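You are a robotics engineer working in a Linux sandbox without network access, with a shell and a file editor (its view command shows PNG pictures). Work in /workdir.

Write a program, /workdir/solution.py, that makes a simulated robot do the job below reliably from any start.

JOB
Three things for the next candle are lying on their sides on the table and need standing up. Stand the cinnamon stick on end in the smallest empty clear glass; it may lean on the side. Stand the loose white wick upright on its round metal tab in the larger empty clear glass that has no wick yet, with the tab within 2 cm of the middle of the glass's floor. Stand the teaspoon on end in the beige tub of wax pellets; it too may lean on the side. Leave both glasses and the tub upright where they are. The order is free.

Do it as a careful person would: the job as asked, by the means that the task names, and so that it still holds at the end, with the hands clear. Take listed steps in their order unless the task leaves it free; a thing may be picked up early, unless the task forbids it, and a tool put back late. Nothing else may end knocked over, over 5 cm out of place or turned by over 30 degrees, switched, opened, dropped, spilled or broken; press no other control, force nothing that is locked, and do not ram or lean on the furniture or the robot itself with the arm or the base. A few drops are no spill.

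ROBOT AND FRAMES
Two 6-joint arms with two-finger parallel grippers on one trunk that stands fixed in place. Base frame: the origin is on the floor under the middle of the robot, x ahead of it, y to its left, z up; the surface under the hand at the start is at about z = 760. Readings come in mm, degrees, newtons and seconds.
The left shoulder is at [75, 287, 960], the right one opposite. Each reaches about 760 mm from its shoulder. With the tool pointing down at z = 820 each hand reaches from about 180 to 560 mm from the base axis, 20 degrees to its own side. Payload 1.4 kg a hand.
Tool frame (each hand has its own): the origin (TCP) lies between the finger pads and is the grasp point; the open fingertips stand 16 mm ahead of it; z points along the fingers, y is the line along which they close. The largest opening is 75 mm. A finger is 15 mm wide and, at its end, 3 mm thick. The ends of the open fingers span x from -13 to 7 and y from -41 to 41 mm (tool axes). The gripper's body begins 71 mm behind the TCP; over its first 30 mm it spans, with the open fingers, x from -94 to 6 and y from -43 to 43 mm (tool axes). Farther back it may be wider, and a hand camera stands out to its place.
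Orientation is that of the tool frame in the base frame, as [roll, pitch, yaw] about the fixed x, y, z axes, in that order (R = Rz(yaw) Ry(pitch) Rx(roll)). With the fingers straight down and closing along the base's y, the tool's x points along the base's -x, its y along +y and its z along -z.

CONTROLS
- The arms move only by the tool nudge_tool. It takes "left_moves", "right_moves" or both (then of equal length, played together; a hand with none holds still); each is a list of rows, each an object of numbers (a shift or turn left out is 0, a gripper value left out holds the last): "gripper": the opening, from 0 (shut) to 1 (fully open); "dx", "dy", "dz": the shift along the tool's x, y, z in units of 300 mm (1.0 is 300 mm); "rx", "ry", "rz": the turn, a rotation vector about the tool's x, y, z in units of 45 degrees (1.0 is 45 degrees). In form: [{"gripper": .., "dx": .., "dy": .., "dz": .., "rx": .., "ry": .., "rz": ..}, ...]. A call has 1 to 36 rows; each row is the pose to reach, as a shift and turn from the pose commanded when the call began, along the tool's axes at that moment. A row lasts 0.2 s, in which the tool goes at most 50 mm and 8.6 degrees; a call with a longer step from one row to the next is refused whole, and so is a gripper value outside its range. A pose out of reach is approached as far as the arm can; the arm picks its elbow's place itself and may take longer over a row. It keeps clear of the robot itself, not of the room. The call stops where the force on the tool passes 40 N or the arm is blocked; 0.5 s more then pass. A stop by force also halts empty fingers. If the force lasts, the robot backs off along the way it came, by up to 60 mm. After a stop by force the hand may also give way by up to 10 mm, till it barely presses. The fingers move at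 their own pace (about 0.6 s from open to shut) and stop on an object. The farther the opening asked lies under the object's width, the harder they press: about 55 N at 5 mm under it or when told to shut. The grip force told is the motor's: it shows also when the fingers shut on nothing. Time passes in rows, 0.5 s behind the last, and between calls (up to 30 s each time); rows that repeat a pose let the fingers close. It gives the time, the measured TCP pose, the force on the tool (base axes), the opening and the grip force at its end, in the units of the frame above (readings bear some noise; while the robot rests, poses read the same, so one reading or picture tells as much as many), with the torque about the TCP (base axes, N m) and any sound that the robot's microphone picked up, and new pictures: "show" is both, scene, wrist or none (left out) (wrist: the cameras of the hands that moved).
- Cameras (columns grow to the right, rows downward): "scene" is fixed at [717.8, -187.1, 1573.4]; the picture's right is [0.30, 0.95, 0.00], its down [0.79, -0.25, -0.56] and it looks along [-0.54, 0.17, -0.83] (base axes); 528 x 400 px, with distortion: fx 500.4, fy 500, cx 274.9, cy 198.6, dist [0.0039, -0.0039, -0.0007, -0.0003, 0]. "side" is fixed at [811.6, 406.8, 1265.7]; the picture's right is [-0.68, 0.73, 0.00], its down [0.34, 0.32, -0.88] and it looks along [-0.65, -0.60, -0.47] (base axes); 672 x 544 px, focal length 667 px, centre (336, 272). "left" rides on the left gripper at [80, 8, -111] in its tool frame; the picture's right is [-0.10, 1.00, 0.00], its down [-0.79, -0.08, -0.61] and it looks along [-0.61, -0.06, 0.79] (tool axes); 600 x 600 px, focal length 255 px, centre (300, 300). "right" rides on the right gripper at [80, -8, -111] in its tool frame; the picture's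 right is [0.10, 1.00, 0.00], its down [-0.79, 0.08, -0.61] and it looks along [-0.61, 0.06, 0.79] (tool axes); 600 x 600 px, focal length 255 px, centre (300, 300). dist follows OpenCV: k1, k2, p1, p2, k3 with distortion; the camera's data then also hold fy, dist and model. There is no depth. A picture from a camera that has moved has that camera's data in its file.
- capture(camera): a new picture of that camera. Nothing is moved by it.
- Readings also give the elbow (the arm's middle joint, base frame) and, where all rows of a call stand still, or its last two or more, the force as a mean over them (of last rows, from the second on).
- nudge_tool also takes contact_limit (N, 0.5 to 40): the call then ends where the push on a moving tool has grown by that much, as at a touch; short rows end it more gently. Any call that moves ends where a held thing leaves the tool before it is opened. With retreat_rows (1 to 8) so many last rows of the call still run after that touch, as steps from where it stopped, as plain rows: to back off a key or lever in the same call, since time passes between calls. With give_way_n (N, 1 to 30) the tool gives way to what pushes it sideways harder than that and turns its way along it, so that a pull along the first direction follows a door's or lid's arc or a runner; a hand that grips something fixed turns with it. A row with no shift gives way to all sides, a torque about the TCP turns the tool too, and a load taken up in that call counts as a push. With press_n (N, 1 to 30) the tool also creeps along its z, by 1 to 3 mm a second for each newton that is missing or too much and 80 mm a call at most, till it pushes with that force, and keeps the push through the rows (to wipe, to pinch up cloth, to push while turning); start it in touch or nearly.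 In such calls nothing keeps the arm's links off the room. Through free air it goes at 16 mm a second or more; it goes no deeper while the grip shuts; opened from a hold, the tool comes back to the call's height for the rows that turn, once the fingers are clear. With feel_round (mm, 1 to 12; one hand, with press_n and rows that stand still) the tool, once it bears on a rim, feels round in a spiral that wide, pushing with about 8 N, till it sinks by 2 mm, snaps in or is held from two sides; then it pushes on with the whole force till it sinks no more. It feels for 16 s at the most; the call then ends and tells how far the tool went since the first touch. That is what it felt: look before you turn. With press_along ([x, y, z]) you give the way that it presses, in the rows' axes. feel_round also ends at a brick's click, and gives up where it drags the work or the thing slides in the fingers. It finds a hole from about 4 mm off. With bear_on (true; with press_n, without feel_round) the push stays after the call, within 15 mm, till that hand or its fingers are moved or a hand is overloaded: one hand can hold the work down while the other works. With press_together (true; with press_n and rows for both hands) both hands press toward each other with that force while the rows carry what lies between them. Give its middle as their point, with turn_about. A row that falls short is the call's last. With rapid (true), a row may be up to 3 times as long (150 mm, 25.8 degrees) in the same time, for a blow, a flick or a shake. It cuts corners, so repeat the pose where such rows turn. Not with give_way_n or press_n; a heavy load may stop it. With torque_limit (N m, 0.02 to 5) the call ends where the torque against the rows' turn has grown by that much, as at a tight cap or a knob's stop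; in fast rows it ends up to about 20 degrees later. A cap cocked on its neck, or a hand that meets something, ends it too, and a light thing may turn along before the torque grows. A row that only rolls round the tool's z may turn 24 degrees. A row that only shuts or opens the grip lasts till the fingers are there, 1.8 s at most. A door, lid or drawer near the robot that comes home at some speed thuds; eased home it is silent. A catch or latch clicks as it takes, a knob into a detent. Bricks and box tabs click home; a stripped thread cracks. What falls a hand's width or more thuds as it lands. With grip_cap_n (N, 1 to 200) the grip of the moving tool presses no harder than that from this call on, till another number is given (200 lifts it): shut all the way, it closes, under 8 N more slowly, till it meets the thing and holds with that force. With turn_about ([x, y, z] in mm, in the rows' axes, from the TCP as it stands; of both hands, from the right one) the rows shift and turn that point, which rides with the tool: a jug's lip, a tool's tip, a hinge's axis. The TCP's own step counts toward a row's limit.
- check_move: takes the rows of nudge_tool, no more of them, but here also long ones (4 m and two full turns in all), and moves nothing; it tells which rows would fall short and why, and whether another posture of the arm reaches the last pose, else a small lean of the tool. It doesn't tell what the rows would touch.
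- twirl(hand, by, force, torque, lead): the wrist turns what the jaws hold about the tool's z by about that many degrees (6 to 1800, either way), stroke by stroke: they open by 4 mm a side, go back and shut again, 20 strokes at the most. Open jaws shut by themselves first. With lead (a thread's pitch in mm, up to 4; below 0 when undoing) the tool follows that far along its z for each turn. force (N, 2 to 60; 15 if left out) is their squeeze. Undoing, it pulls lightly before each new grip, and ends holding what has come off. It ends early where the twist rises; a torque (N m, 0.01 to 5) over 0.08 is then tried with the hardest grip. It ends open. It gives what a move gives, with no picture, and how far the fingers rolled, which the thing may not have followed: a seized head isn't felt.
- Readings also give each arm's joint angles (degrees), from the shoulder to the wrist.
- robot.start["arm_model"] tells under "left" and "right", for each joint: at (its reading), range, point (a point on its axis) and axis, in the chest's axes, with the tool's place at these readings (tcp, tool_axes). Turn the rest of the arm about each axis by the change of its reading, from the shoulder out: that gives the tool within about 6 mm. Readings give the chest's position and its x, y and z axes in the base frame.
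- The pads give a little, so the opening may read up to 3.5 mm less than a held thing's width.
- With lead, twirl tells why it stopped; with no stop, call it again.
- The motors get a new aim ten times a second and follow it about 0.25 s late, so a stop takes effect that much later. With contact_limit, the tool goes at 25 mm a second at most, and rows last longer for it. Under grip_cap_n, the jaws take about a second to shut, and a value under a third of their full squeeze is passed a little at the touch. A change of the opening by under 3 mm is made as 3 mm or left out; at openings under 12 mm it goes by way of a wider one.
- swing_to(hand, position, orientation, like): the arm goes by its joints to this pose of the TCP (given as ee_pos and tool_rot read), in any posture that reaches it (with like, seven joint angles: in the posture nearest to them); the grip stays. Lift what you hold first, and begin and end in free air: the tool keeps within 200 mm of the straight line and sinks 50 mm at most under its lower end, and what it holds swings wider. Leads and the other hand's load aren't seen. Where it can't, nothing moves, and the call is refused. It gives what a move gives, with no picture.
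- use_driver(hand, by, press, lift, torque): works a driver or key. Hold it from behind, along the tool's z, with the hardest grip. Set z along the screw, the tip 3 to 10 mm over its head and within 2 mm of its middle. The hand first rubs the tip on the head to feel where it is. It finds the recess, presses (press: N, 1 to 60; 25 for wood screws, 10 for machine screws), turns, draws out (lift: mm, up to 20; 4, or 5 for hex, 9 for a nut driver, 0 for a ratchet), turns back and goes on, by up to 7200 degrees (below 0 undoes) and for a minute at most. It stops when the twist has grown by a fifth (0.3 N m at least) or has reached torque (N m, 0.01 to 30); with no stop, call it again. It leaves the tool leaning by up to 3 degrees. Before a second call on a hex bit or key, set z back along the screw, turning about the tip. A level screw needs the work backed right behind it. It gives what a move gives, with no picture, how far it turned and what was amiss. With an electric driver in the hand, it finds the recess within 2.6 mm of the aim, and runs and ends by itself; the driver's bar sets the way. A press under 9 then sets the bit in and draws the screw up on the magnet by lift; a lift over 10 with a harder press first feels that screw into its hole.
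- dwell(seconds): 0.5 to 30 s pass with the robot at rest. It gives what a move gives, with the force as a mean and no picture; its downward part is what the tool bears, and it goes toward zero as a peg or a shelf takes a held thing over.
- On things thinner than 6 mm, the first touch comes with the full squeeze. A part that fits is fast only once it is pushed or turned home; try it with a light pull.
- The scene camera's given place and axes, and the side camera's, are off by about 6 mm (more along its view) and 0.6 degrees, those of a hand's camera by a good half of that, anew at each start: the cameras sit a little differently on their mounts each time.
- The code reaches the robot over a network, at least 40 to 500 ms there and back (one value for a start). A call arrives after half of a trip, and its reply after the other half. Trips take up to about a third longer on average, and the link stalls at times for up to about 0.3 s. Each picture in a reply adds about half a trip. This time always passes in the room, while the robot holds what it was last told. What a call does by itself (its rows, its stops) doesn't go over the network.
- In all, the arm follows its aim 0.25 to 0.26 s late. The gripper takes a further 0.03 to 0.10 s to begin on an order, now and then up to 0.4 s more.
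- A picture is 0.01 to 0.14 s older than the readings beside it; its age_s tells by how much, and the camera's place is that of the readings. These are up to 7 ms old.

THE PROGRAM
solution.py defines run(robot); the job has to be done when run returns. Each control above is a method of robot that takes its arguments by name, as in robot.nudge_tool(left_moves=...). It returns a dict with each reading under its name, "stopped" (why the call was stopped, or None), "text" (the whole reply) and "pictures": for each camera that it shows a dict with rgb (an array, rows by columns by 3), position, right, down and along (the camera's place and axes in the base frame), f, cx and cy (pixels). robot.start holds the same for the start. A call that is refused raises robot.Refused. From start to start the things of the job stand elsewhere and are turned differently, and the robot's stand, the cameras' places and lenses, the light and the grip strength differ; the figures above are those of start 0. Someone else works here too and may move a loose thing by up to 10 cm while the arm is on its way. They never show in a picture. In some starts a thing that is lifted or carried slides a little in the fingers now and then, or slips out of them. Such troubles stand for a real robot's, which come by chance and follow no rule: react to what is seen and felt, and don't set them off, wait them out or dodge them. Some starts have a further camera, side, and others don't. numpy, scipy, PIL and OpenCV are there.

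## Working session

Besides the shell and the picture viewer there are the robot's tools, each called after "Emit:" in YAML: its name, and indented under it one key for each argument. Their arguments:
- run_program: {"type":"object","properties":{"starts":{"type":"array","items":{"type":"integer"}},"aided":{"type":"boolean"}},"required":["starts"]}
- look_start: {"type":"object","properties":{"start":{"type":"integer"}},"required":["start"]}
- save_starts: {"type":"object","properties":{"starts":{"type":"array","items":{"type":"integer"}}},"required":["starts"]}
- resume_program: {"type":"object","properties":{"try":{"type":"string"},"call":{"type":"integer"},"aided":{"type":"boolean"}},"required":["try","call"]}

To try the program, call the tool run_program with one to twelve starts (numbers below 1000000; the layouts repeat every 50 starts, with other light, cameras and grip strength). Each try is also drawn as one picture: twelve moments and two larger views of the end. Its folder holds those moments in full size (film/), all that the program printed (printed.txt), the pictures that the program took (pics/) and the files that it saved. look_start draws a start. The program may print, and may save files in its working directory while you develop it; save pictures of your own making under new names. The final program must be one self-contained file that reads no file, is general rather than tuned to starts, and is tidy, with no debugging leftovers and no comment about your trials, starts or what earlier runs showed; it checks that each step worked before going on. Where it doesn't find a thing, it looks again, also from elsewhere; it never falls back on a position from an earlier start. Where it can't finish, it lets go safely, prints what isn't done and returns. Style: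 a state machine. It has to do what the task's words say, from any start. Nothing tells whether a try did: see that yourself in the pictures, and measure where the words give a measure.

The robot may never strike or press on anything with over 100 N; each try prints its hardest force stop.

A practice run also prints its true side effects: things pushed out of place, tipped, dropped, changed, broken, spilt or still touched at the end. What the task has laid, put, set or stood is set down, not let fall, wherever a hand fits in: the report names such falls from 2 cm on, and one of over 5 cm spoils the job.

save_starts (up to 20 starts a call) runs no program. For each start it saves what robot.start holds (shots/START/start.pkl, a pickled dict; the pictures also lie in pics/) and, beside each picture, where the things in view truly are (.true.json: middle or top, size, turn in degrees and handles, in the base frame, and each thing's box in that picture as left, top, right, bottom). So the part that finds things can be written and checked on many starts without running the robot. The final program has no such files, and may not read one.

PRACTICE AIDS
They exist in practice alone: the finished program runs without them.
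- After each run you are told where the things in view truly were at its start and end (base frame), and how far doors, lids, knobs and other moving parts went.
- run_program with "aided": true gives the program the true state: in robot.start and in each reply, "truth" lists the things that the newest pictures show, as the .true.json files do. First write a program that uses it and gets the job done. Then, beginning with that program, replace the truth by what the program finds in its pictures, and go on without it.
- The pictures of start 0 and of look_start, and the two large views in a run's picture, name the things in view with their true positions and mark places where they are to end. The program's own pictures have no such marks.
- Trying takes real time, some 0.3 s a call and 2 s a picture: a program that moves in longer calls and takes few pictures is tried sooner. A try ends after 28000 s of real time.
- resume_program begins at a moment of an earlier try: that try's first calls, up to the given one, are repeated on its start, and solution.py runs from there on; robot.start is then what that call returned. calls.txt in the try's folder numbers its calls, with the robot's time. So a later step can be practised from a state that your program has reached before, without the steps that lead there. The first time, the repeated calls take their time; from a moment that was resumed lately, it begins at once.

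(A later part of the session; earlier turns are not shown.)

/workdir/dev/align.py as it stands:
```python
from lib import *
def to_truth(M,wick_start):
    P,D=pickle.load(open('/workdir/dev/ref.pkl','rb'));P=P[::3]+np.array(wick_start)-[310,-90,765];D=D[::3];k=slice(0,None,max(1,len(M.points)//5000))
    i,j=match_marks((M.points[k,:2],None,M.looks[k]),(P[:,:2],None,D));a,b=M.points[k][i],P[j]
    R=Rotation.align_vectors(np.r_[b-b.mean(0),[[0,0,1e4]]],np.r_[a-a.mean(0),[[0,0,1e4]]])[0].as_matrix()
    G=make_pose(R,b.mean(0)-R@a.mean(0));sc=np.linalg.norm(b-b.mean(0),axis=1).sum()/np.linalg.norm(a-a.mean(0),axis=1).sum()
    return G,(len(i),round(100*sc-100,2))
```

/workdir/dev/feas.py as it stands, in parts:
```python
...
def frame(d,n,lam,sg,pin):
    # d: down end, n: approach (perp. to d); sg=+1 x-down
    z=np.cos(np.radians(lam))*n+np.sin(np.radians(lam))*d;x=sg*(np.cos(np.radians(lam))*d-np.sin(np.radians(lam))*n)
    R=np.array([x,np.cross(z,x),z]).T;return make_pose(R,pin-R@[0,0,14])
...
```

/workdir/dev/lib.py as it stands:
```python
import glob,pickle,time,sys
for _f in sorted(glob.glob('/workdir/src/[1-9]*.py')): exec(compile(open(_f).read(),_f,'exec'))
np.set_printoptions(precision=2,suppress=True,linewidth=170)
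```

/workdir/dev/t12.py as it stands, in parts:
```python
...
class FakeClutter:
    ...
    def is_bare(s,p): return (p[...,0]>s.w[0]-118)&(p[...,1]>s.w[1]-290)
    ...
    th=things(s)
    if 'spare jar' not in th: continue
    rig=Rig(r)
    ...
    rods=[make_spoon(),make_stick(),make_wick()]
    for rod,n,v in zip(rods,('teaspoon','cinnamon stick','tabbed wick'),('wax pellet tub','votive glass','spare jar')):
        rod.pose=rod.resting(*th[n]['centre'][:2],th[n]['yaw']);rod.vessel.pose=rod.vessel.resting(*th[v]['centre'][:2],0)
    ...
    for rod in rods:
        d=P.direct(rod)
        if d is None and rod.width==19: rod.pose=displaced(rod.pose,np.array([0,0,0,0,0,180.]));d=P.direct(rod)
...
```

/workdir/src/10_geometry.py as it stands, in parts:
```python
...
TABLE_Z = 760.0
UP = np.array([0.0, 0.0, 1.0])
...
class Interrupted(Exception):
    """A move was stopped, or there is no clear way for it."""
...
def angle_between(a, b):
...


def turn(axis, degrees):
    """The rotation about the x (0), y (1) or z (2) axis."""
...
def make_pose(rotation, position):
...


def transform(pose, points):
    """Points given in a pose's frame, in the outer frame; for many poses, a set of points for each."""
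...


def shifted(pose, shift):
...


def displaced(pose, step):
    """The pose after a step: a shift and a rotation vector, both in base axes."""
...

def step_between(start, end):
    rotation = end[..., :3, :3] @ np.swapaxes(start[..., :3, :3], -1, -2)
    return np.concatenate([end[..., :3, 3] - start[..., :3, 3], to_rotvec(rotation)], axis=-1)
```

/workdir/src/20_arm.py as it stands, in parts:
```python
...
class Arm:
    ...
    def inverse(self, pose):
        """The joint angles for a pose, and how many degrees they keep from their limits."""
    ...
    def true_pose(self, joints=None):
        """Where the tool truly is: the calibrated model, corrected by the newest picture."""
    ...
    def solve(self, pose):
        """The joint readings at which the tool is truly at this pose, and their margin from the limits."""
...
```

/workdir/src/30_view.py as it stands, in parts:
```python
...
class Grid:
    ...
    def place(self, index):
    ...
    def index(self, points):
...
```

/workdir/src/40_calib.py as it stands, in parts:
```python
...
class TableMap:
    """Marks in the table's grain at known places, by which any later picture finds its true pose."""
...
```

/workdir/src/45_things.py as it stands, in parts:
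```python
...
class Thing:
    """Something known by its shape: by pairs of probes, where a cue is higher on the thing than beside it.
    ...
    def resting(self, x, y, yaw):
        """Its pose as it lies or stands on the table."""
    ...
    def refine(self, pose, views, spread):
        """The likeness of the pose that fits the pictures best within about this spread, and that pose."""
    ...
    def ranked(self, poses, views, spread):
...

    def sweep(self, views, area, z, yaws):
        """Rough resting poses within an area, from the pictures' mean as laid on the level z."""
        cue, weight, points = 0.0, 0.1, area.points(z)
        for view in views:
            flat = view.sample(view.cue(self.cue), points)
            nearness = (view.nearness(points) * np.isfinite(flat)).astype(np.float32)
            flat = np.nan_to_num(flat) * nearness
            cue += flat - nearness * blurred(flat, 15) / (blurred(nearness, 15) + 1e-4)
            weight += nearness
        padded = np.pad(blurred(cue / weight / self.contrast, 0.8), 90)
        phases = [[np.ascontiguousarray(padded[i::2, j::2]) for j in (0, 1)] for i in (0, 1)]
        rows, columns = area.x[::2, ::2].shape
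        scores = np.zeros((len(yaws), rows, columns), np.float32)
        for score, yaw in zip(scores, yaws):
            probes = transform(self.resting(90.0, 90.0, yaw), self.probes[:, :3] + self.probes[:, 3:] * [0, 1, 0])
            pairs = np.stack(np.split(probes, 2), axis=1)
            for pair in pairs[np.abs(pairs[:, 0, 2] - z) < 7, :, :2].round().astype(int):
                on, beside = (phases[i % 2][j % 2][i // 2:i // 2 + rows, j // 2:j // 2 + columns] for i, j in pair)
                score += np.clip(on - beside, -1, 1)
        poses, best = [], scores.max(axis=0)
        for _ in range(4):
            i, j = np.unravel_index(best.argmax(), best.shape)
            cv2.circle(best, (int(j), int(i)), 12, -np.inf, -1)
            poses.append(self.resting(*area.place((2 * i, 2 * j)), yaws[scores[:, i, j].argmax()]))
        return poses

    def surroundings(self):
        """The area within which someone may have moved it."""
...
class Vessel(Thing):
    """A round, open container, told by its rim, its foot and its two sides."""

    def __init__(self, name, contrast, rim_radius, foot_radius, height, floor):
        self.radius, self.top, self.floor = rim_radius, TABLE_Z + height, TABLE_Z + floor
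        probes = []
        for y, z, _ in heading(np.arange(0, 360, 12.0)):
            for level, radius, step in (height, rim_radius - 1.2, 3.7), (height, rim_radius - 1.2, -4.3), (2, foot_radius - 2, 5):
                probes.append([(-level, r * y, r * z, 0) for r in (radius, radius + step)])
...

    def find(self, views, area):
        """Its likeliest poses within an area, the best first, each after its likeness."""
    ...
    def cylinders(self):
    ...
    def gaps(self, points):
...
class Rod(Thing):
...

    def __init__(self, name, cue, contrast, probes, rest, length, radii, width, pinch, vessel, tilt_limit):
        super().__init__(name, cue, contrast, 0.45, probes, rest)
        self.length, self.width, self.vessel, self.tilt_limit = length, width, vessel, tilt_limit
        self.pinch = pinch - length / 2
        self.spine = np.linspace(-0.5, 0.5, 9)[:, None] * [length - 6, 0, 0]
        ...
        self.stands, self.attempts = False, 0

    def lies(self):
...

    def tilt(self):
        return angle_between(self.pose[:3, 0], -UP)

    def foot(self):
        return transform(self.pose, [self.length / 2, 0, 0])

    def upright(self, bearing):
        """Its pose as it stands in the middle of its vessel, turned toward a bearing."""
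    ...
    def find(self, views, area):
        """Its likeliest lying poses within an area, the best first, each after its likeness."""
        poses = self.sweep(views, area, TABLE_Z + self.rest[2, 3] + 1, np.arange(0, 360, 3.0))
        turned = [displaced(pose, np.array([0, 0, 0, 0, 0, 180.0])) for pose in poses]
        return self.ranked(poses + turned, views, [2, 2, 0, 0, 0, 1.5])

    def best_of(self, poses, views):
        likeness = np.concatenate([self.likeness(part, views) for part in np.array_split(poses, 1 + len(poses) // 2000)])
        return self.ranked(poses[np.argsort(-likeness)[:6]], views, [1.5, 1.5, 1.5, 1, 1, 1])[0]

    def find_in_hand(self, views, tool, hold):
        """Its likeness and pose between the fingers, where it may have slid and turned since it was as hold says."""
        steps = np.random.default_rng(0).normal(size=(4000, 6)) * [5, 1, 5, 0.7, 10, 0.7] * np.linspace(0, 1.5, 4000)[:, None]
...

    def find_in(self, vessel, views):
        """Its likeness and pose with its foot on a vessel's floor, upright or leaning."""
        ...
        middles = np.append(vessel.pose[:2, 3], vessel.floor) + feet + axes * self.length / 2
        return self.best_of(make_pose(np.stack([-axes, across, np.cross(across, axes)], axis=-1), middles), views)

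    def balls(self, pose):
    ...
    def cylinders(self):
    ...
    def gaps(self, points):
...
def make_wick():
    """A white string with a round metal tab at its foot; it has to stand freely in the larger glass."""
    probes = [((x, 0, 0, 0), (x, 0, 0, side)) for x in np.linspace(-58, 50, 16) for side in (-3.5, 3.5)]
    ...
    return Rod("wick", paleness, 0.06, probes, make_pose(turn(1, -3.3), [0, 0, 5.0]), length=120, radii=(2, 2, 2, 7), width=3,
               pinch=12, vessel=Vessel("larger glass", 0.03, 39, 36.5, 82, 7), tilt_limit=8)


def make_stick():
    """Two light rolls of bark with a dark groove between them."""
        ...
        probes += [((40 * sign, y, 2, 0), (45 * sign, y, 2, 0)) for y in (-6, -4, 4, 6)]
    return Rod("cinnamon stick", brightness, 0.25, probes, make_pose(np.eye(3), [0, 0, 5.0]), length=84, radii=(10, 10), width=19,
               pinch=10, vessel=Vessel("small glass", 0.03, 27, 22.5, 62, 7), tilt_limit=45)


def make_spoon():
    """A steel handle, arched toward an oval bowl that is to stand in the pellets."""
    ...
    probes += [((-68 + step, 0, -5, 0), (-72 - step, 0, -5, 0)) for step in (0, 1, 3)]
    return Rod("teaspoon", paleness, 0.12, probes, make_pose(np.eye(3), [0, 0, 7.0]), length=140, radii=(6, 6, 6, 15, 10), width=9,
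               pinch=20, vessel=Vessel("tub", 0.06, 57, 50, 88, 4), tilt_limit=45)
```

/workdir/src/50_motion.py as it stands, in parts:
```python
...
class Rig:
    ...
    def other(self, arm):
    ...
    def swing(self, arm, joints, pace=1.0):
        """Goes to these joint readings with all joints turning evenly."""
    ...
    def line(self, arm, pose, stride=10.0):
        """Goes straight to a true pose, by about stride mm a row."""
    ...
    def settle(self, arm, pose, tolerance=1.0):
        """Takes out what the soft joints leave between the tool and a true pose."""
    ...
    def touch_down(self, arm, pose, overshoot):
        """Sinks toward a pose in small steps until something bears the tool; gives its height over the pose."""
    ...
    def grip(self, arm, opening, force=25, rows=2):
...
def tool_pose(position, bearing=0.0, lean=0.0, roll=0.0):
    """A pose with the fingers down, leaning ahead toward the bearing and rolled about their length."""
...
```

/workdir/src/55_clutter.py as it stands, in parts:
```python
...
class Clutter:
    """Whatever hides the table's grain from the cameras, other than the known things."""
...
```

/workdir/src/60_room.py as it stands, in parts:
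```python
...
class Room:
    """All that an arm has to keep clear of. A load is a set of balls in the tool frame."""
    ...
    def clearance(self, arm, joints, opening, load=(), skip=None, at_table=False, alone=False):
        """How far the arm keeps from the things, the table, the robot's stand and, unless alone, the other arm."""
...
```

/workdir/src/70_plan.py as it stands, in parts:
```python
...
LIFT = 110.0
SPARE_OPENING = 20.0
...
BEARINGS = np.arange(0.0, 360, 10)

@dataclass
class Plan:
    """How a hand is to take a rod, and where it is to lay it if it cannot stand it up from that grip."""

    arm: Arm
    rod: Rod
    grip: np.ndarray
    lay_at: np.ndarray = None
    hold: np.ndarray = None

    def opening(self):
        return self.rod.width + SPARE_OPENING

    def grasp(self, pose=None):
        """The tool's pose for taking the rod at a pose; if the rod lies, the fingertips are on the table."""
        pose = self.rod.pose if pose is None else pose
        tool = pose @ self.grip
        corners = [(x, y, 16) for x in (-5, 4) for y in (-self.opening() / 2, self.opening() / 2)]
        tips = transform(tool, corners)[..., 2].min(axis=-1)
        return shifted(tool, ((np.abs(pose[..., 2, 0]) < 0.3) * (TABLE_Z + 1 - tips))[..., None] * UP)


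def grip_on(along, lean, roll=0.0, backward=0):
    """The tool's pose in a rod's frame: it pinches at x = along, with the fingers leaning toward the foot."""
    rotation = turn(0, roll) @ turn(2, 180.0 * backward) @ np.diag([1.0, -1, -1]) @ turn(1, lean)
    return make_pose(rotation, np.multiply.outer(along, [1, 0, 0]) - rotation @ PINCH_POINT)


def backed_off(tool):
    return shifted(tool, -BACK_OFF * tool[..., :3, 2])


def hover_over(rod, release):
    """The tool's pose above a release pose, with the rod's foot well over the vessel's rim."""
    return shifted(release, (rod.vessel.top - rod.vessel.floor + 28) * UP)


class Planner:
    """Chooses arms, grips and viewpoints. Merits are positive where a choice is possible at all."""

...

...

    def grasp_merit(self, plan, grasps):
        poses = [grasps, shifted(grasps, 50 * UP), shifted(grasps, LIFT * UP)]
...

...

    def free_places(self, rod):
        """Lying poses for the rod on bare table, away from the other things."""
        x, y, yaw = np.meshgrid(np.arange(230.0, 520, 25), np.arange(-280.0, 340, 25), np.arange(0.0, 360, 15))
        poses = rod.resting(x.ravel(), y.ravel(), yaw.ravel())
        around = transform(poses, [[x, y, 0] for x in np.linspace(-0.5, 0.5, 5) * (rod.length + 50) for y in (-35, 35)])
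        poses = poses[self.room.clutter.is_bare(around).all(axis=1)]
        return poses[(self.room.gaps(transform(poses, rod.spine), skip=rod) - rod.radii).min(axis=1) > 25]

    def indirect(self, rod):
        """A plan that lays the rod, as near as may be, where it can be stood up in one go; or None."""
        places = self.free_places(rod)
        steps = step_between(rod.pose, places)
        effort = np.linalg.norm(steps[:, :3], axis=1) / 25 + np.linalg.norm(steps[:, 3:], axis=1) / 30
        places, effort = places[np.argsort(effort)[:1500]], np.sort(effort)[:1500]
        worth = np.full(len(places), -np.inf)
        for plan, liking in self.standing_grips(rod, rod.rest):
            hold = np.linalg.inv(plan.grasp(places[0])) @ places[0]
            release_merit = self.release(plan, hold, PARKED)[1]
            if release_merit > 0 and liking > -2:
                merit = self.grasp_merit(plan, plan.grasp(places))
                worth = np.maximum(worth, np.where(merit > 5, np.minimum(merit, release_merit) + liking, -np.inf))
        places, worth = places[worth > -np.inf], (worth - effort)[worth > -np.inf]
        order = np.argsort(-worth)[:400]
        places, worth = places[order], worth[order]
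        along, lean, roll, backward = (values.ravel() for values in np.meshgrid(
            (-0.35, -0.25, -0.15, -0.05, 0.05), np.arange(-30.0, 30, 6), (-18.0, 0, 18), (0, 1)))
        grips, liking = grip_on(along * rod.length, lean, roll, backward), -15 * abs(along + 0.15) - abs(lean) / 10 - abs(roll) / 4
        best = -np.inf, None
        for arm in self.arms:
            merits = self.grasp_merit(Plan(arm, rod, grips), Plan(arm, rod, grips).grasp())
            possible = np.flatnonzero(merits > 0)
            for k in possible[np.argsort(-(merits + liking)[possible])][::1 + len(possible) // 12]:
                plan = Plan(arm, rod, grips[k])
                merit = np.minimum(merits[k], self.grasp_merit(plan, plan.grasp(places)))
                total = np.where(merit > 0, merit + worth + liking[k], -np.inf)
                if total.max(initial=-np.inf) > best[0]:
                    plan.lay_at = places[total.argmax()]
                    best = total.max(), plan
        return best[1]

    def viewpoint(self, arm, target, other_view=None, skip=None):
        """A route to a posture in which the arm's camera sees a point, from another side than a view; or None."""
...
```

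```bash
cd /workdir; python3 - <<'E'
s=open('/workdir/src/45_things.py').read()
old=s[s.index("    def best_of(self"):s.index("    def find_in_hand")]
s=s.replace(old,'')
s=s.replace("    def sweep(self",'''    def best_of(self, poses, views):
        """The likeness and the refined pose of the best of many free poses."""
        likeness = np.concatenate([self.likeness(part, views) for part in np.array_split(poses, 1 + len(poses) // 2000)])
        return self.ranked(poses[np.argsort(-likeness)[:6]], views, [1.5, 1.5, 1.5, 1, 1, 1])[0]

    def sweep(self''')
s=s.replace("def __init__(self, name, contrast, rim_radius, foot_radius, height, floor):\n        self.radius, self.top, self.floor = rim_radius, TABLE_Z + height, TABLE_Z + floor",
"def __init__(self, name, contrast, rim_radius, foot_radius, height, floor, filling=0):\n        self.radius, self.top, self.floor, self.filling = rim_radius, TABLE_Z + height, TABLE_Z + floor, filling")
s=s.replace('Vessel("tub", 0.06, 57, 50, 88, 4)','Vessel("tub", 0.06, 57, 50, 88, 4, filling=58)')
s=s.replace("pinch, vessel, tilt_limit):","pinch, vessel, leans=True, reversible=False):")
s=s.replace("        self.length, self.width, self.vessel, self.tilt_limit = length, width, vessel, tilt_limit\n","        self.length, self.width, self.vessel, self.leans, self.reversible = length, width, vessel, leans, reversible\n        self.emerging = Thing(name, cue, contrast, self.convincing,\n                              [pair for pair in probes if pair[0][0] <= length / 2 - vessel.filling], rest)\n")
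s=s.replace("82, 7), tilt_limit=8)","82, 7), leans=False)").replace("62, 7), tilt_limit=45)","62, 7), reversible=True)").replace(", tilt_limit=45)",")")
s=s.replace("return self.best_of(make_pose(np.stack([-axes","return self.emerging.best_of(make_pose(np.stack([-axes")
s=s.replace('''    def tilt(self):
        return angle_between(self.pose[:3, 0], -UP)

    def foot(self):
        return transform(self.pose, [self.length / 2, 0, 0])
''','''    def is_in_place(self):
        """Whether its pose is as the job asks: on end in its vessel and, unless it may lean, upright in the middle."""
        foot = transform(self.pose, [self.length / 2, 0, 0])
        tilt, offset = angle_between(self.pose[:3, 0], -UP), np.linalg.norm(foot[:2] - self.vessel.pose[:2, 3])
        if self.leans:
            return tilt < 45 and offset < self.vessel.radius and foot[2] < self.vessel.top - 30
        return tilt < 8 and offset < 16 and foot[2] < self.vessel.floor + 10

    def equivalents(self):
        """The poses that differ from its own only by a symmetry, and so offer other grips."""
        if not self.lies():
            return [self.pose @ make_pose(turn(0, roll), [0, 0, 0]) for roll in np.arange(0.0, 360, 20)]
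        return [self.pose, turned_round(self.pose)][:1 + self.reversible]

    def accept(self, likeness, pose):
        if self.reversible and self.pose is not None and abs(pose[2, 0]) < 0.3 and pose[:3, 0] @ self.pose[:3, 0] < 0:
            pose = turned_round(pose)
        return super().accept(likeness, pose)
''')
s=s.replace('''        turned = [displaced(pose, np.array([0, 0, 0, 0, 0, 180.0])) for pose in poses]
        return self.ranked(poses + turned, views''','''        return self.ranked(poses + [turned_round(pose) for pose in poses], views''')
open('/workdir/src/45_things.py','w').write(s)
s=open('/workdir/src/10_geometry.py').read()
s=s.replace('''def step_between(''','''def turned_round(pose):
    return make_pose(turn(2, 180.0) @ pose[:3, :3], pose[:3, 3])


def step_between(''')
open('/workdir/src/10_geometry.py','w').write(s)

s=open('/workdir/src/70_plan.py').read()
a=s.index("@dataclass");b=s.index("def grip_on")
s=s[:a]+'''@dataclass
class Plan:
    """How a hand is to take a rod, and where it is to lay it if it cannot stand it up from that grip."""

    arm: Arm
    rod: Rod
    grip: np.ndarray
    lay_at: np.ndarray = None
    hold: np.ndarray = None
    bearing: float = 0.0

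    def opening(self):
        return self.rod.width + SPARE_OPENING

    def way_in(self, pose):
        """The tool's poses on the way to taking the rod at a pose: far, near and at the grasp."""
        tool = pose @ self.grip
        if np.any(np.abs(pose[..., 2, 0]) > 0.3):
            grasp = shifted(tool, 6 * tool[..., :3, 2])
            return shifted(backed_off(grasp), 60 * UP), backed_off(grasp), grasp
        tips = transform(tool, [(x, y * self.opening(), 16) for x in (-5, 4) for y in (-0.5, 0.5)])
        grasp = shifted(tool, (TABLE_Z + 1 - tips[..., 2:].min(axis=-2)) * UP)
        return shifted(grasp, LIFT * UP), shifted(grasp, 45 * UP), grasp

    def hold_after(self, pose):
        """The rod's pose in the tool frame once it has been taken at a pose."""
        return np.linalg.inv(self.way_in(pose)[2]) @ pose

    def way_out(self, hold, bearing):
        """The tool's poses for standing the rod up: over the vessel, at the release, backed off and risen."""
        release = self.rod.upright(bearing) @ np.linalg.inv(hold)
        hover = shifted(release, (self.rod.vessel.top - self.rod.vessel.floor + 28) * UP)
        return hover, release, backed_off(release), shifted(backed_off(release), 60 * UP)


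'''+s[b:]
a=s.index("def hover_over");b=s.index("class Planner")
s=s[:a]+s[b:]
a=s.index("    def grasp_merit");b=s.index("    def free_places")
s=s[:a]+'''    def grasp_merit(self, plan, poses):
        return self.merit(plan.arm, plan.way_in(poses), plan.opening(), skip=plan.rod, at_table=True)

    def release(self, plan, hold, near):
        """The best bearing at which to stand the rod up when it is held so, and its merit; near is a posture."""
        poses = plan.way_out(hold, BEARINGS)
        merit = self.merit(plan.arm, poses, plan.opening() + 5, skip=plan.rod)
        best = np.argmax(np.where(merit > 0, merit - np.abs(plan.arm.inverse(poses[0])[0] - near).sum(axis=1) / 40, -1e3))
        return BEARINGS[best], merit[best]

    def standing_grips(self, rod):
        """Plans that take the rod near its top, each with a liking for its lean."""
        for arm, lean in product(self.arms, (10, 15, 20, 25, 30)):
            yield Plan(arm, rod, grip_on(rod.pinch, lean)), -abs(lean - 20) / 4

    def direct(self, rod):
        """The best plan that stands the rod up in one go, or None."""
        options, poses = [], np.array(rod.equivalents())
        for plan, liking in self.standing_grips(rod):
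            merits = self.grasp_merit(plan, poses)
            if merits.max() > 0:
                pose = poses[merits.argmax()]
                lifted = plan.arm.solve(shifted(plan.way_in(pose)[2], LIFT * UP))[0]
                plan.bearing, merit = self.release(plan, plan.hold_after(pose), lifted)
                if merit > 0:
                    options.append((min(merit, merits.max()) + 0.2 * merits.max() + liking, plan, pose, lifted))
        for _, plan, pose, lifted in sorted(options, key=lambda option: -option[0])[:4]:
            hold = plan.hold_after(pose)
            hover = plan.arm.solve(plan.way_out(hold, plan.bearing)[0])[0]
            if self.room.route(plan.arm, lifted, hover, opening=rod.width, load=rod.balls(hold), skip=rod, alone=True):
                rod.pose = pose
                return plan
        return None

'''+s[b:]
a=s.index("    def free_places");b=s.index("    def viewpoint")
s=s[:a]+'''    def free_places(self, rod):
        """Lying poses for the rod on bare table, clear of the other things, and how far off each is; nearest first."""
        x, y, yaw = np.meshgrid(np.arange(230.0, 520, 25), np.arange(-280.0, 340, 25), np.arange(0.0, 360, 15))
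        places = rod.resting(x.ravel(), y.ravel(), yaw.ravel())
        around = transform(places, [[x, y, 0] for x in np.linspace(-0.5, 0.5, 5) * (rod.length + 50) for y in (-35, 35)])
        places = places[self.room.clutter.is_bare(around).all(axis=1)]
        places = places[(self.room.gaps(transform(places, rod.spine), skip=rod) - rod.radii).min(axis=1) > 25]
        steps = step_between(rod.pose, places)
        effort = np.linalg.norm(steps[:, :3], axis=1) / 25 + np.linalg.norm(steps[:, 3:], axis=1) / 30
        nearest = np.argsort(effort)[:1500]
        return places[nearest], effort[nearest]

    def handy_places(self, rod):
        """Free places from which the rod can be stood up in one go, and what each is worth."""
        places, effort = self.free_places(rod)
        worth = np.full(len(places), -np.inf)
        for plan, liking in self.standing_grips(rod):
            release_merit = self.release(plan, plan.hold_after(rod.resting(0.0, 0.0, 0.0)), PARKED)[1]
            if release_merit > 0 and liking > -2:
                merit = self.grasp_merit(plan, places)
                worth = np.maximum(worth, np.where(merit > 5, np.minimum(merit, release_merit + 5) + liking - effort, -np.inf))
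        best = np.argsort(-worth)[:min(400, np.isfinite(worth).sum())]
        return places[best], worth[best]

    def indirect(self, rod):
        """A plan that only lays the rod where it can be stood up in one go, or None."""
        places, worth = self.handy_places(rod)
        along, lean, roll, backward = (values.ravel() for values in np.meshgrid(
            (-0.35, -0.25, -0.15, -0.05, 0.05), np.arange(-30.0, 30, 6), (-18.0, 0, 18), (0, 1)))
        grips = grip_on(along * rod.length, lean, roll, backward)
        liking = -15 * np.abs(along + 0.15) - np.abs(lean) / 10 - np.abs(roll) / 3
        best = -np.inf, None
        for arm in self.arms:
            merits = self.grasp_merit(Plan(arm, rod, grips), rod.pose)
            possible = np.flatnonzero(merits > 0)
            for k in possible[np.argsort(-(merits + liking)[possible])][::1 + len(possible) // 12]:
                plan = Plan(arm, rod, grips[k])
                merit = np.minimum(merits[k], self.grasp_merit(plan, places))
                total = np.where(merit > 0, merit + worth + liking[k], -np.inf)
                if total.max(initial=-np.inf) > best[0]:
                    plan.lay_at = places[total.argmax()]
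                    best = total.max(), plan
        return best[1]

    def place_to_put_back(self, plan):
        """A free place at which the hand can lay the rod as it now holds it, or None."""
        plan.grip = np.linalg.inv(plan.hold)
        places, effort = self.free_places(plan.rod)
        merit = self.grasp_merit(plan, places)
        return places[np.argmax(np.where(merit > 0, merit - effort, -np.inf))] if np.any(merit > 0) else None

'''+s[b:]
open('/workdir/src/70_plan.py','w').write(s)
E
cat > src/80_job.py <<'E'

# ---------------------------------------------------------------- the job

# Where the left hand looks from: position, bearing, lean and roll. The right hand mirrors them.
SURVEY = (((270, 270, 970), 0, -8, 0), ((330, 90, 960), -20, 2, 10), ((290, 60, 960), -100, 5, -10),
          ((470, 40, 970), -50, 23, 0), ((540, 200, 980), -100, 5, 15), ((430, 220, 960), 70, 5, -10),
          ((380, 170, 960), 10, 35, 0), ((440, 150, 950), -10, 5, -18))
MOST_SURVEYS, MOST_ATTEMPTS, MOST_MISHAPS = 10, 10, 14


class Job:
    """The state machine. Each state does one step, checks it and returns the next state."""

    def __init__(self, robot):
        self.rig = Rig(robot)
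        self.rods = [make_spoon(), make_stick(), make_wick()]
        self.vessels = [rod.vessel for rod in self.rods]
        self.room = Room(self.rig, self.rods + self.vessels)
        self.planner = Planner(self.room)
        self.plan = None
        self.surveys = self.mishaps = 0

    def run(self):
        state = self.survey
        while state is not None:
            try:
                state = state()
            except (Interrupted, self.rig.robot.Refused) as reason:
                print(reason)
                self.mishaps += 1
                state = self.recover if self.mishaps <= MOST_MISHAPS + 2 else None
        for rod in self.rods:
            print(f"{'Done' if rod.stands else 'NOT DONE'}: standing the {rod.name} in the {rod.vessel.name}.")

    # Steps that several states share.

    def holding(self):
        return self.plan is not None and self.plan.hold is not None

    def travel(self, arm, joints):
        bulk = {"opening": arm.width}
        if self.holding() and arm is self.plan.arm:
            bulk.update(load=self.plan.rod.balls(self.plan.hold), skip=self.plan.rod)
        if np.abs(joints - arm.joints).max() > 3:
            route = self.room.route(arm, arm.joints, joints, **bulk)
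            if route is None:
                raise Interrupted(f"the {arm.name} arm has no clear way")
            for posture in route:
                self.rig.swing(arm, posture)

    def view_of(self, arm, point, other_view=None, skip=None):
        """Takes the arm's camera to a good viewpoint and gives a list of the picture from there, if there is one."""
        route = self.planner.viewpoint(arm, point, other_view, skip)
        for posture in route or ():
            self.rig.swing(arm, posture)
        return [self.rig.look(arm)] if route else []

    @staticmethod
    def track(thing, views):
        """Finds a thing anew where it rested or was moved to; False if the pictures do not show it."""
        return thing.accept(*thing.find(views, thing.surroundings())[0])

    def measure_hold(self, views):
        """Finds out from two sides how the rod now sits in the fingers."""
        plan, tool = self.plan, self.plan.arm.true_pose()
        if not plan.rod.accept(*plan.rod.find_in_hand(views, tool, plan.hold)):
            raise Interrupted(f"the {plan.rod.name} is not seen in the hand")
        if len(views) > 1:
            plan.hold = np.linalg.inv(tool) @ plan.rod.pose

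    def inspect(self, rod):
        """Looks into the rod's vessel from several sides and notes whether the rod stands there as it should."""
        views, rod.stands = [], False
        for arm in 2 * sorted(self.rig.arms, key=lambda each: each is self.plan.arm):
            middle = np.append(rod.vessel.pose[:2, 3], rod.vessel.top)
            views += self.view_of(arm, middle, views[-1] if views else None, skip=rod.vessel)
            if len(views) > 1 and self.track(rod.vessel, views) and rod.accept(*rod.find_in(rod.vessel, views)):
                rod.stands = rod.is_in_place()
                return True
        return False

    # The states.

    def survey(self):
        """Looks over the whole table, each time from other places, and finds what is not yet in place."""
        views, rise, swerve = [], 25 * min(self.surveys, 1), 20 * ((self.surveys + 1) % 3 - 1)
        self.surveys += 1
        for arm in self.rig.arms:
            self.rig.grip(arm, 0, force=10)
            self.travel(arm, PARKED)
        for arm in self.rig.arms:
            for (x, y, z), bearing, lean, roll in SURVEY:
                pose = tool_pose((x, arm.side * y, z + rise), arm.side * (bearing + swerve), lean + rise / 4, arm.side * roll)
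                joints, margin = arm.inverse(pose)
                if margin > JOINT_MARGIN and self.room.clearance(arm, joints, arm.width) > 25:
                    self.travel(arm, joints)
                    views.append(self.rig.look(arm))
            self.travel(arm, PARKED)
        self.rig.map = self.rig.map or TableMap(views, self.rig.arms)
        for vessel in self.vessels:
            if not vessel.accept(*vessel.find(views, WORK_AREA)[0]):
                vessel.pose = None
        for rod in self.rods:
            if not rod.stands:
                found = rod.find(views, WORK_AREA)[:1]
                if rod.attempts and rod.vessel.pose is not None:
                    found.append(rod.find_in(rod.vessel, views))
                if not rod.accept(*max(found, key=lambda each: each[0])):
                    rod.pose = None
                rod.stands = rod.pose is not None and rod.vessel.pose is not None and rod.is_in_place()
        known = [cylinder for thing in self.room.things if thing.pose is not None for cylinder in thing.cylinders()]
        self.room.clutter = Clutter(views, known)
        if self.surveys < 3 and any(vessel.pose is None for vessel in self.vessels):
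            return self.survey
        return self.choose

    def choose(self):
        """Plans for the next rod that is not in place."""
        waiting = [rod for rod in self.rods if not rod.stands and rod.attempts < MOST_ATTEMPTS]
        for rod in waiting:
            if rod.pose is not None and rod.vessel.pose is not None:
                plan = self.planner.direct(rod) or self.planner.indirect(rod)
                if plan:
                    self.plan = plan
                    rod.attempts += 1
                    return self.approach
        if not waiting:
            return self.review
        return self.survey if self.surveys < MOST_SURVEYS else self.finish

    def approach(self):
        """Brings the hand over the rod, looking on the way whether the rod is still where it was."""
        plan, rod, arm = self.plan, self.plan.rod, self.plan.arm
        planned = rod.pose
        self.travel(self.rig.other(arm), PARKED)
        self.rig.grip(arm, plan.opening())
        self.travel(arm, arm.solve(plan.way_in(rod.pose)[0])[0])
        for stage in (0, 1):
            self.rig.line(arm, plan.way_in(rod.pose)[stage])
            views = [self.rig.look(arm)]
            if not (self.track(rod, views) if rod.lies() else rod.refine(rod.pose, views, [1] * 6)[0] > rod.convincing):
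                raise Interrupted(f"the {rod.name} is not where it was")
            if differs(planned, rod.pose, 8, 8):
                return self.choose
        return self.grasp

    def grasp(self):
        plan, rod, arm = self.plan, self.plan.rod, self.plan.arm
        grasp = plan.way_in(rod.pose)[2]
        ready = shifted(grasp, 8 * rod.lies() * UP)
        self.rig.line(arm, ready)
        self.rig.settle(arm, ready)
        if rod.lies() and self.rig.touch_down(arm, grasp, overshoot=4) > 5:
            raise Interrupted("the fingers did not get down to the table")
        self.rig.grip(arm, 0, rows=5)
        plan.hold = plan.hold_after(rod.pose)
        lifted = shifted(grasp, (LIFT if plan.lay_at is None else 45) * UP)
        self.rig.line(arm, lifted)
        self.rig.settle(arm, lifted, tolerance=6)
        self.measure_hold([self.rig.look(arm)])
        return self.carry if plan.lay_at is None else self.lay

    def lay(self):
        """Lays the held rod down at its planned place and looks that it is there."""
        plan, rod, arm = self.plan, self.plan.rod, self.plan.arm
        far, near, down = plan.way_in(plan.lay_at)
        self.travel(self.rig.other(arm), PARKED)
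        self.travel(arm, arm.solve(near)[0])
        self.rig.line(arm, shifted(down, 8 * UP))
        self.rig.settle(arm, shifted(down, 8 * UP), tolerance=2)
        self.rig.touch_down(arm, down, overshoot=0)
        plan.hold, rod.pose = None, plan.lay_at
        self.rig.grip(arm, plan.opening(), rows=4)
        self.rig.line(arm, far)
        return self.choose if self.track(rod, [self.rig.look(arm)]) else self.survey

    def carry(self):
        """Turns the rod upright on the way to a place over its vessel."""
        plan, arm = self.plan, self.plan.arm
        plan.bearing, merit = self.planner.release(plan, plan.hold, arm.joints)
        if merit <= 0:
            return self.put_back
        hover = plan.way_out(plan.hold, plan.bearing)[0]
        self.travel(self.rig.other(arm), PARKED)
        self.travel(arm, arm.solve(hover)[0])
        self.rig.settle(arm, hover, tolerance=2)
        plan.rod.pose = arm.true_pose() @ plan.hold
        return self.align

    def align(self):
        """Has the other hand look on, and brings the rod's foot right over the vessel's middle."""
        plan, rod, arm = self.plan, self.plan.rod, self.plan.arm
        planned = plan.way_out(plan.hold, plan.bearing)[0]
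        views = [self.rig.look(arm)]
        middle = np.append(rod.vessel.pose[:2, 3], rod.vessel.top + 10)
        views += self.view_of(self.rig.other(arm), middle, views[0], skip=rod.vessel)
        self.measure_hold(views)
        if not self.track(rod.vessel, views):
            raise Interrupted(f"the {rod.vessel.name} is not where it was")
        hover = plan.way_out(plan.hold, plan.bearing)[0]
        if differs(planned, hover, 12, 7):
            return self.carry
        self.rig.settle(arm, hover)
        return self.lower

    def lower(self):
        """Lowers the rod into the vessel, looks once more, and sets its foot on the floor."""
        plan, rod, arm = self.plan, self.plan.rod, self.plan.arm
        for height in (rod.vessel.top - rod.vessel.floor - 5, rod.vessel.filling + 14):
            ready = shifted(plan.way_out(plan.hold, plan.bearing)[1], height * UP)
            self.rig.line(arm, ready, stride=6)
            self.rig.settle(arm, ready, tolerance=2)
        self.measure_hold([self.rig.look(self.rig.other(arm)), self.rig.look(arm)])
        release = plan.way_out(plan.hold, plan.bearing)[1]
        if differs(ready, shifted(release, height * UP), 12, 7):
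            raise Interrupted(f"the {rod.name} has slid in the fingers")
        self.rig.settle(arm, shifted(release, height * UP))
        self.rig.line(arm, shifted(release, 6 * UP), stride=4)
        if self.rig.touch_down(arm, release, overshoot=2) > 8 + rod.vessel.filling / 2:
            raise Interrupted(f"the {rod.name} did not get down in the {rod.vessel.name}")
        return self.release

    def release(self):
        """Lets go, waits for the rod to come to rest and draws the hand away."""
        plan, rod, arm = self.plan, self.plan.rod, self.plan.arm
        rod.pose, plan.hold = arm.true_pose() @ plan.hold, None
        self.rig.grip(arm, plan.opening() + 5, rows=8)
        clear = backed_off(arm.true_pose())
        self.rig.line(arm, clear, stride=6)
        self.rig.line(arm, shifted(clear, 60 * UP))
        return self.choose if self.inspect(rod) else self.survey

    def put_back(self):
        """Finds a place to lay a rod that cannot be stood up as it is held."""
        self.plan.lay_at = self.planner.place_to_put_back(self.plan)
        if self.plan.lay_at is None:
            raise Interrupted(f"there is no place to lay the {self.plan.rod.name}")
        return self.lay

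    def recover(self):
        """After a mishap: lifts the hands clear, and goes on with the rod if it is still held, else looks anew."""
        for arm in self.rig.arms:
            tool = arm.true_pose()
            foot = min(tool[2, 3], *([(tool @ self.plan.hold)[2, 3] - self.plan.rod.length / 2]
                                     if self.holding() and arm is self.plan.arm else [tool[2, 3]]))
            if foot < 870:
                self.rig.line(arm, shifted(tool, min(875 - foot, LIFT) * UP))
        if self.holding():
            plan = self.plan
            views = [self.rig.look(plan.arm)]
            plan.rod.pose = plan.arm.true_pose() @ plan.hold
            views += self.view_of(self.rig.other(plan.arm), plan.rod.pose[:3, 3], views[0], skip=plan.rod)
            if plan.rod.accept(*plan.rod.find_in_hand(views, plan.arm.true_pose(), plan.hold)):
                self.measure_hold(views)
                return self.carry if plan.lay_at is None and self.mishaps % 3 else self.put_back
            plan.hold = plan.rod.pose = None
        return self.survey if self.mishaps <= MOST_MISHAPS and self.surveys < MOST_SURVEYS else self.finish

    def review(self):
        """Makes sure that what was stood up before the last rod still stands."""
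        standing = [rod for rod in self.rods if rod.stands and rod is not self.plan.rod]
        for rod in standing:
            self.inspect(rod)
        return self.finish if all(rod.stands for rod in standing) or self.surveys >= MOST_SURVEYS else self.survey

    def finish(self):
        for arm in self.rig.arms:
            self.travel(arm, PARKED)
        return None


def run(robot):
    Job(robot).run()
E
python3 - <<'E'
s=open('/workdir/src/10_geometry.py').read()
s+='''

def differs(first, second, distance, angle):
    step = step_between(first, second)
    return np.linalg.norm(step[:3]) > distance or np.linalg.norm(step[3:]) > angle
'''
open('/workdir/src/10_geometry.py','w').write(s)
E
cat > dev/h.py <<'E'
"""logging harness around the real Job"""
import sys;sys.path.insert(0,'/workdir/dev')
import lib
from lib import *
from align import to_truth
import traceback
NAMES={'wick':'tabbed wick','cinnamon stick':'cinnamon stick','teaspoon':'teaspoon','tub':'wax pellet tub','small glass':'votive glass','larger glass':'spare jar'}
LOG=open('log.txt','w');S=dict(GI=np.eye(4),truth={},state='',clock=0,views=[],npic=0,job=None,lastsurvey=None)
def log(*a): print(*a,file=LOG,flush=True)
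def f(v): return '['+' '.join(f'{x:.1f}' for x in np.ravel(v))+']'
class Spy:
    def __init__(s,r): s.r=r;s.start=r.start;s.Refused=r.Refused;s.note(r.start);s.n=0
    def note(s,rep):
        S['clock']=rep.get('clock',S['clock']);t=rep.get('truth')
        if t:
            for x in (t['things'] if isinstance(t,dict) else t):
                if 'centre' in x and x['name'] in NAMES.values():
                    old=S['truth'].get(x['name']);x['t']=S['clock'];S['truth'][x['name']]=x
                    held=S['job'] and S['job'].plan and NAMES[S['job'].plan.rod.name]==x['name'] and S['state'] not in ('approach','survey')
                    if old and not held and np.linalg.norm(np.subtract(old['centre'],x['centre']))>3: log('   !!MOVED',x['name'],old['centre'],'->',x['centre'],old['yaw'],x['yaw'],'between',old['t'],x['t'])
        for l in rep.get('text','').split('\n'):
            if 'sound' in l or 'heard' in l or 'short' in l: log('   text:',l[:160])
        return rep
    def nudge_tool(s,**k): s.n+=1;return s.note(s.r.nudge_tool(**k))
    def capture(s,**k): s.n+=1;S['npic']+=1;return s.note(s.r.capture(**k))
def cmp(thing,pose):
    t=S['truth'].get(NAMES[thing.name])
    if not t or t['t']<S['clock']-25: return ''
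    c=transform(S['GI'],t['centre']);e=pose[:3,3]-c
    if isinstance(thing,Vessel): return 'err'+f(e[:2])
    yaw=np.degrees(np.arctan2(pose[1,0],pose[0,0]));tilt=angle_between(pose[:3,0],-UP)
    return f"err{f(e)} tilt {tilt:.1f} yaw {yaw:.0f} | true {t['tilt']} {t['yaw']} {t['foot_top_z']}"
_acc=Thing.accept
def accept(self,l,pose):
    ok=_acc(self,l,pose);log(f"   {self.name[:8]} {l:.2f}{'' if ok else ' REJ'} {f(pose[:3,3])}",cmp(self,pose));return ok
Thing.accept=accept
_look=Rig.look
def look(self,arm):
    v=_look(self,arm);p=S['job'].plan
    S['views'].append(dict(k=S['npic'],arm=arm.name,joints=v.joints,width=v.width,view=v,state=S['state'],rod=p and p.rod.name,hold=p and p.hold,carrier=p and p.arm.name,tool=p and p.arm.true_pose(),truth={n:dict(t) for n,t in S['truth'].items() if t['t']==S['clock']},known={t.name:t.pose for t in S['job'].room.things}))
    if S['state']!='survey': log(f"   pic{S['npic']} {arm.name} n={getattr(v,'agreeing',0)} corr{f(arm.correction)} w={arm.width}")
    return v
Rig.look=look
_tm=TableMap.__init__
def tm(self,views,arms):
    _tm(self,views,arms)
    if S.get('wick0'): G,q=to_truth(self,S['wick0']);S['GI']=np.linalg.inv(G)
TableMap.__init__=tm
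_td=Rig.touch_down
def td(self,arm,pose,overshoot):
    n=self.robot.n;h=_td(self,arm,pose,overshoot);log(f'   touch {h:.1f} steps {self.robot.n-n} miss',f(step_between(pose,arm.true_pose())));return h
Rig.touch_down=td
def wrap(name):
    g=getattr(Job,name)
    def w(self):
        S['state']=name;p=self.plan
        log(f"{S['clock']:.0f}s c{self.rig.robot.n} {name}",(f"{p.rod.name} {p.arm.name} lean {np.degrees(np.arcsin(p.grip[0,2])):.0f} bearing {p.bearing}"+(' lay '+f(p.lay_at[:2,3]) if p.lay_at is not None else '') if name=='approach' else ''))
        try: return g(self)
        except Interrupted as e: log('   INTERRUPTED',e);raise
    setattr(Job,name,w)
for n in 'survey choose approach grasp lay carry align lower release put_back recover review finish'.split(): wrap(n)
def run(robot):
    spy=Spy(robot);w=S['truth'].get('tabbed wick');S['wick0']=w and w['centre'];S['job']=job=Job(spy)
    try: job.run()
    except Exception: log(traceback.format_exc());print(traceback.format_exc()[-600:])
    for r in S['views']:
        v=r.pop('view');r['pose']=v.pose;r['focal']=v.focal;r['middle']=v.middle
    pickle.dump(dict(views=S['views'],GI=S['GI'],arms=job.rig.arms,start=robot.start),open('dev.pkl','wb'))
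    log('cpu',time.process_time())
E
printf 'import sys\nsys.path.insert(0,"/workdir/dev")\nfrom h import run\n' > solution.py
sed -i 's/d=P.direct(rod)$/d=P.direct(rod)/; /rod.width==19/d; s/txt+=f.{d\[1\].arm.name.*lam{np.degrees(np.arcsin(d\[1\].grip\[0,2\])):.0f}./txt+=f"{d.arm.name[0]} {np.degrees(np.arcsin(d.grip[0,2])):.0f}"/' dev/t12.py; python3 dev/t12.py 0 4; grep -n "GiveUp" src/*.py
```

```text
 0 | l(  10,  46,  65) l 20 | r( -25,  55, -15) l 20 | r 10 12s
 1 | l( -16,   9, -33) l 20 | l 20 | l(  -5,  10,  45) r 20 9s
 2 | l(  -2,   8, -41) l 20 | l 30 | l 30 5s
 3 | l(  27,  49, -58) l 20 | r 25 | r(  -5,  10,  30) r 20 10s
src/10_geometry.py:16:class GiveUp(Exception):
src/40_calib.py:52:            raise GiveUp("the pictures of the table do not fit together")
```

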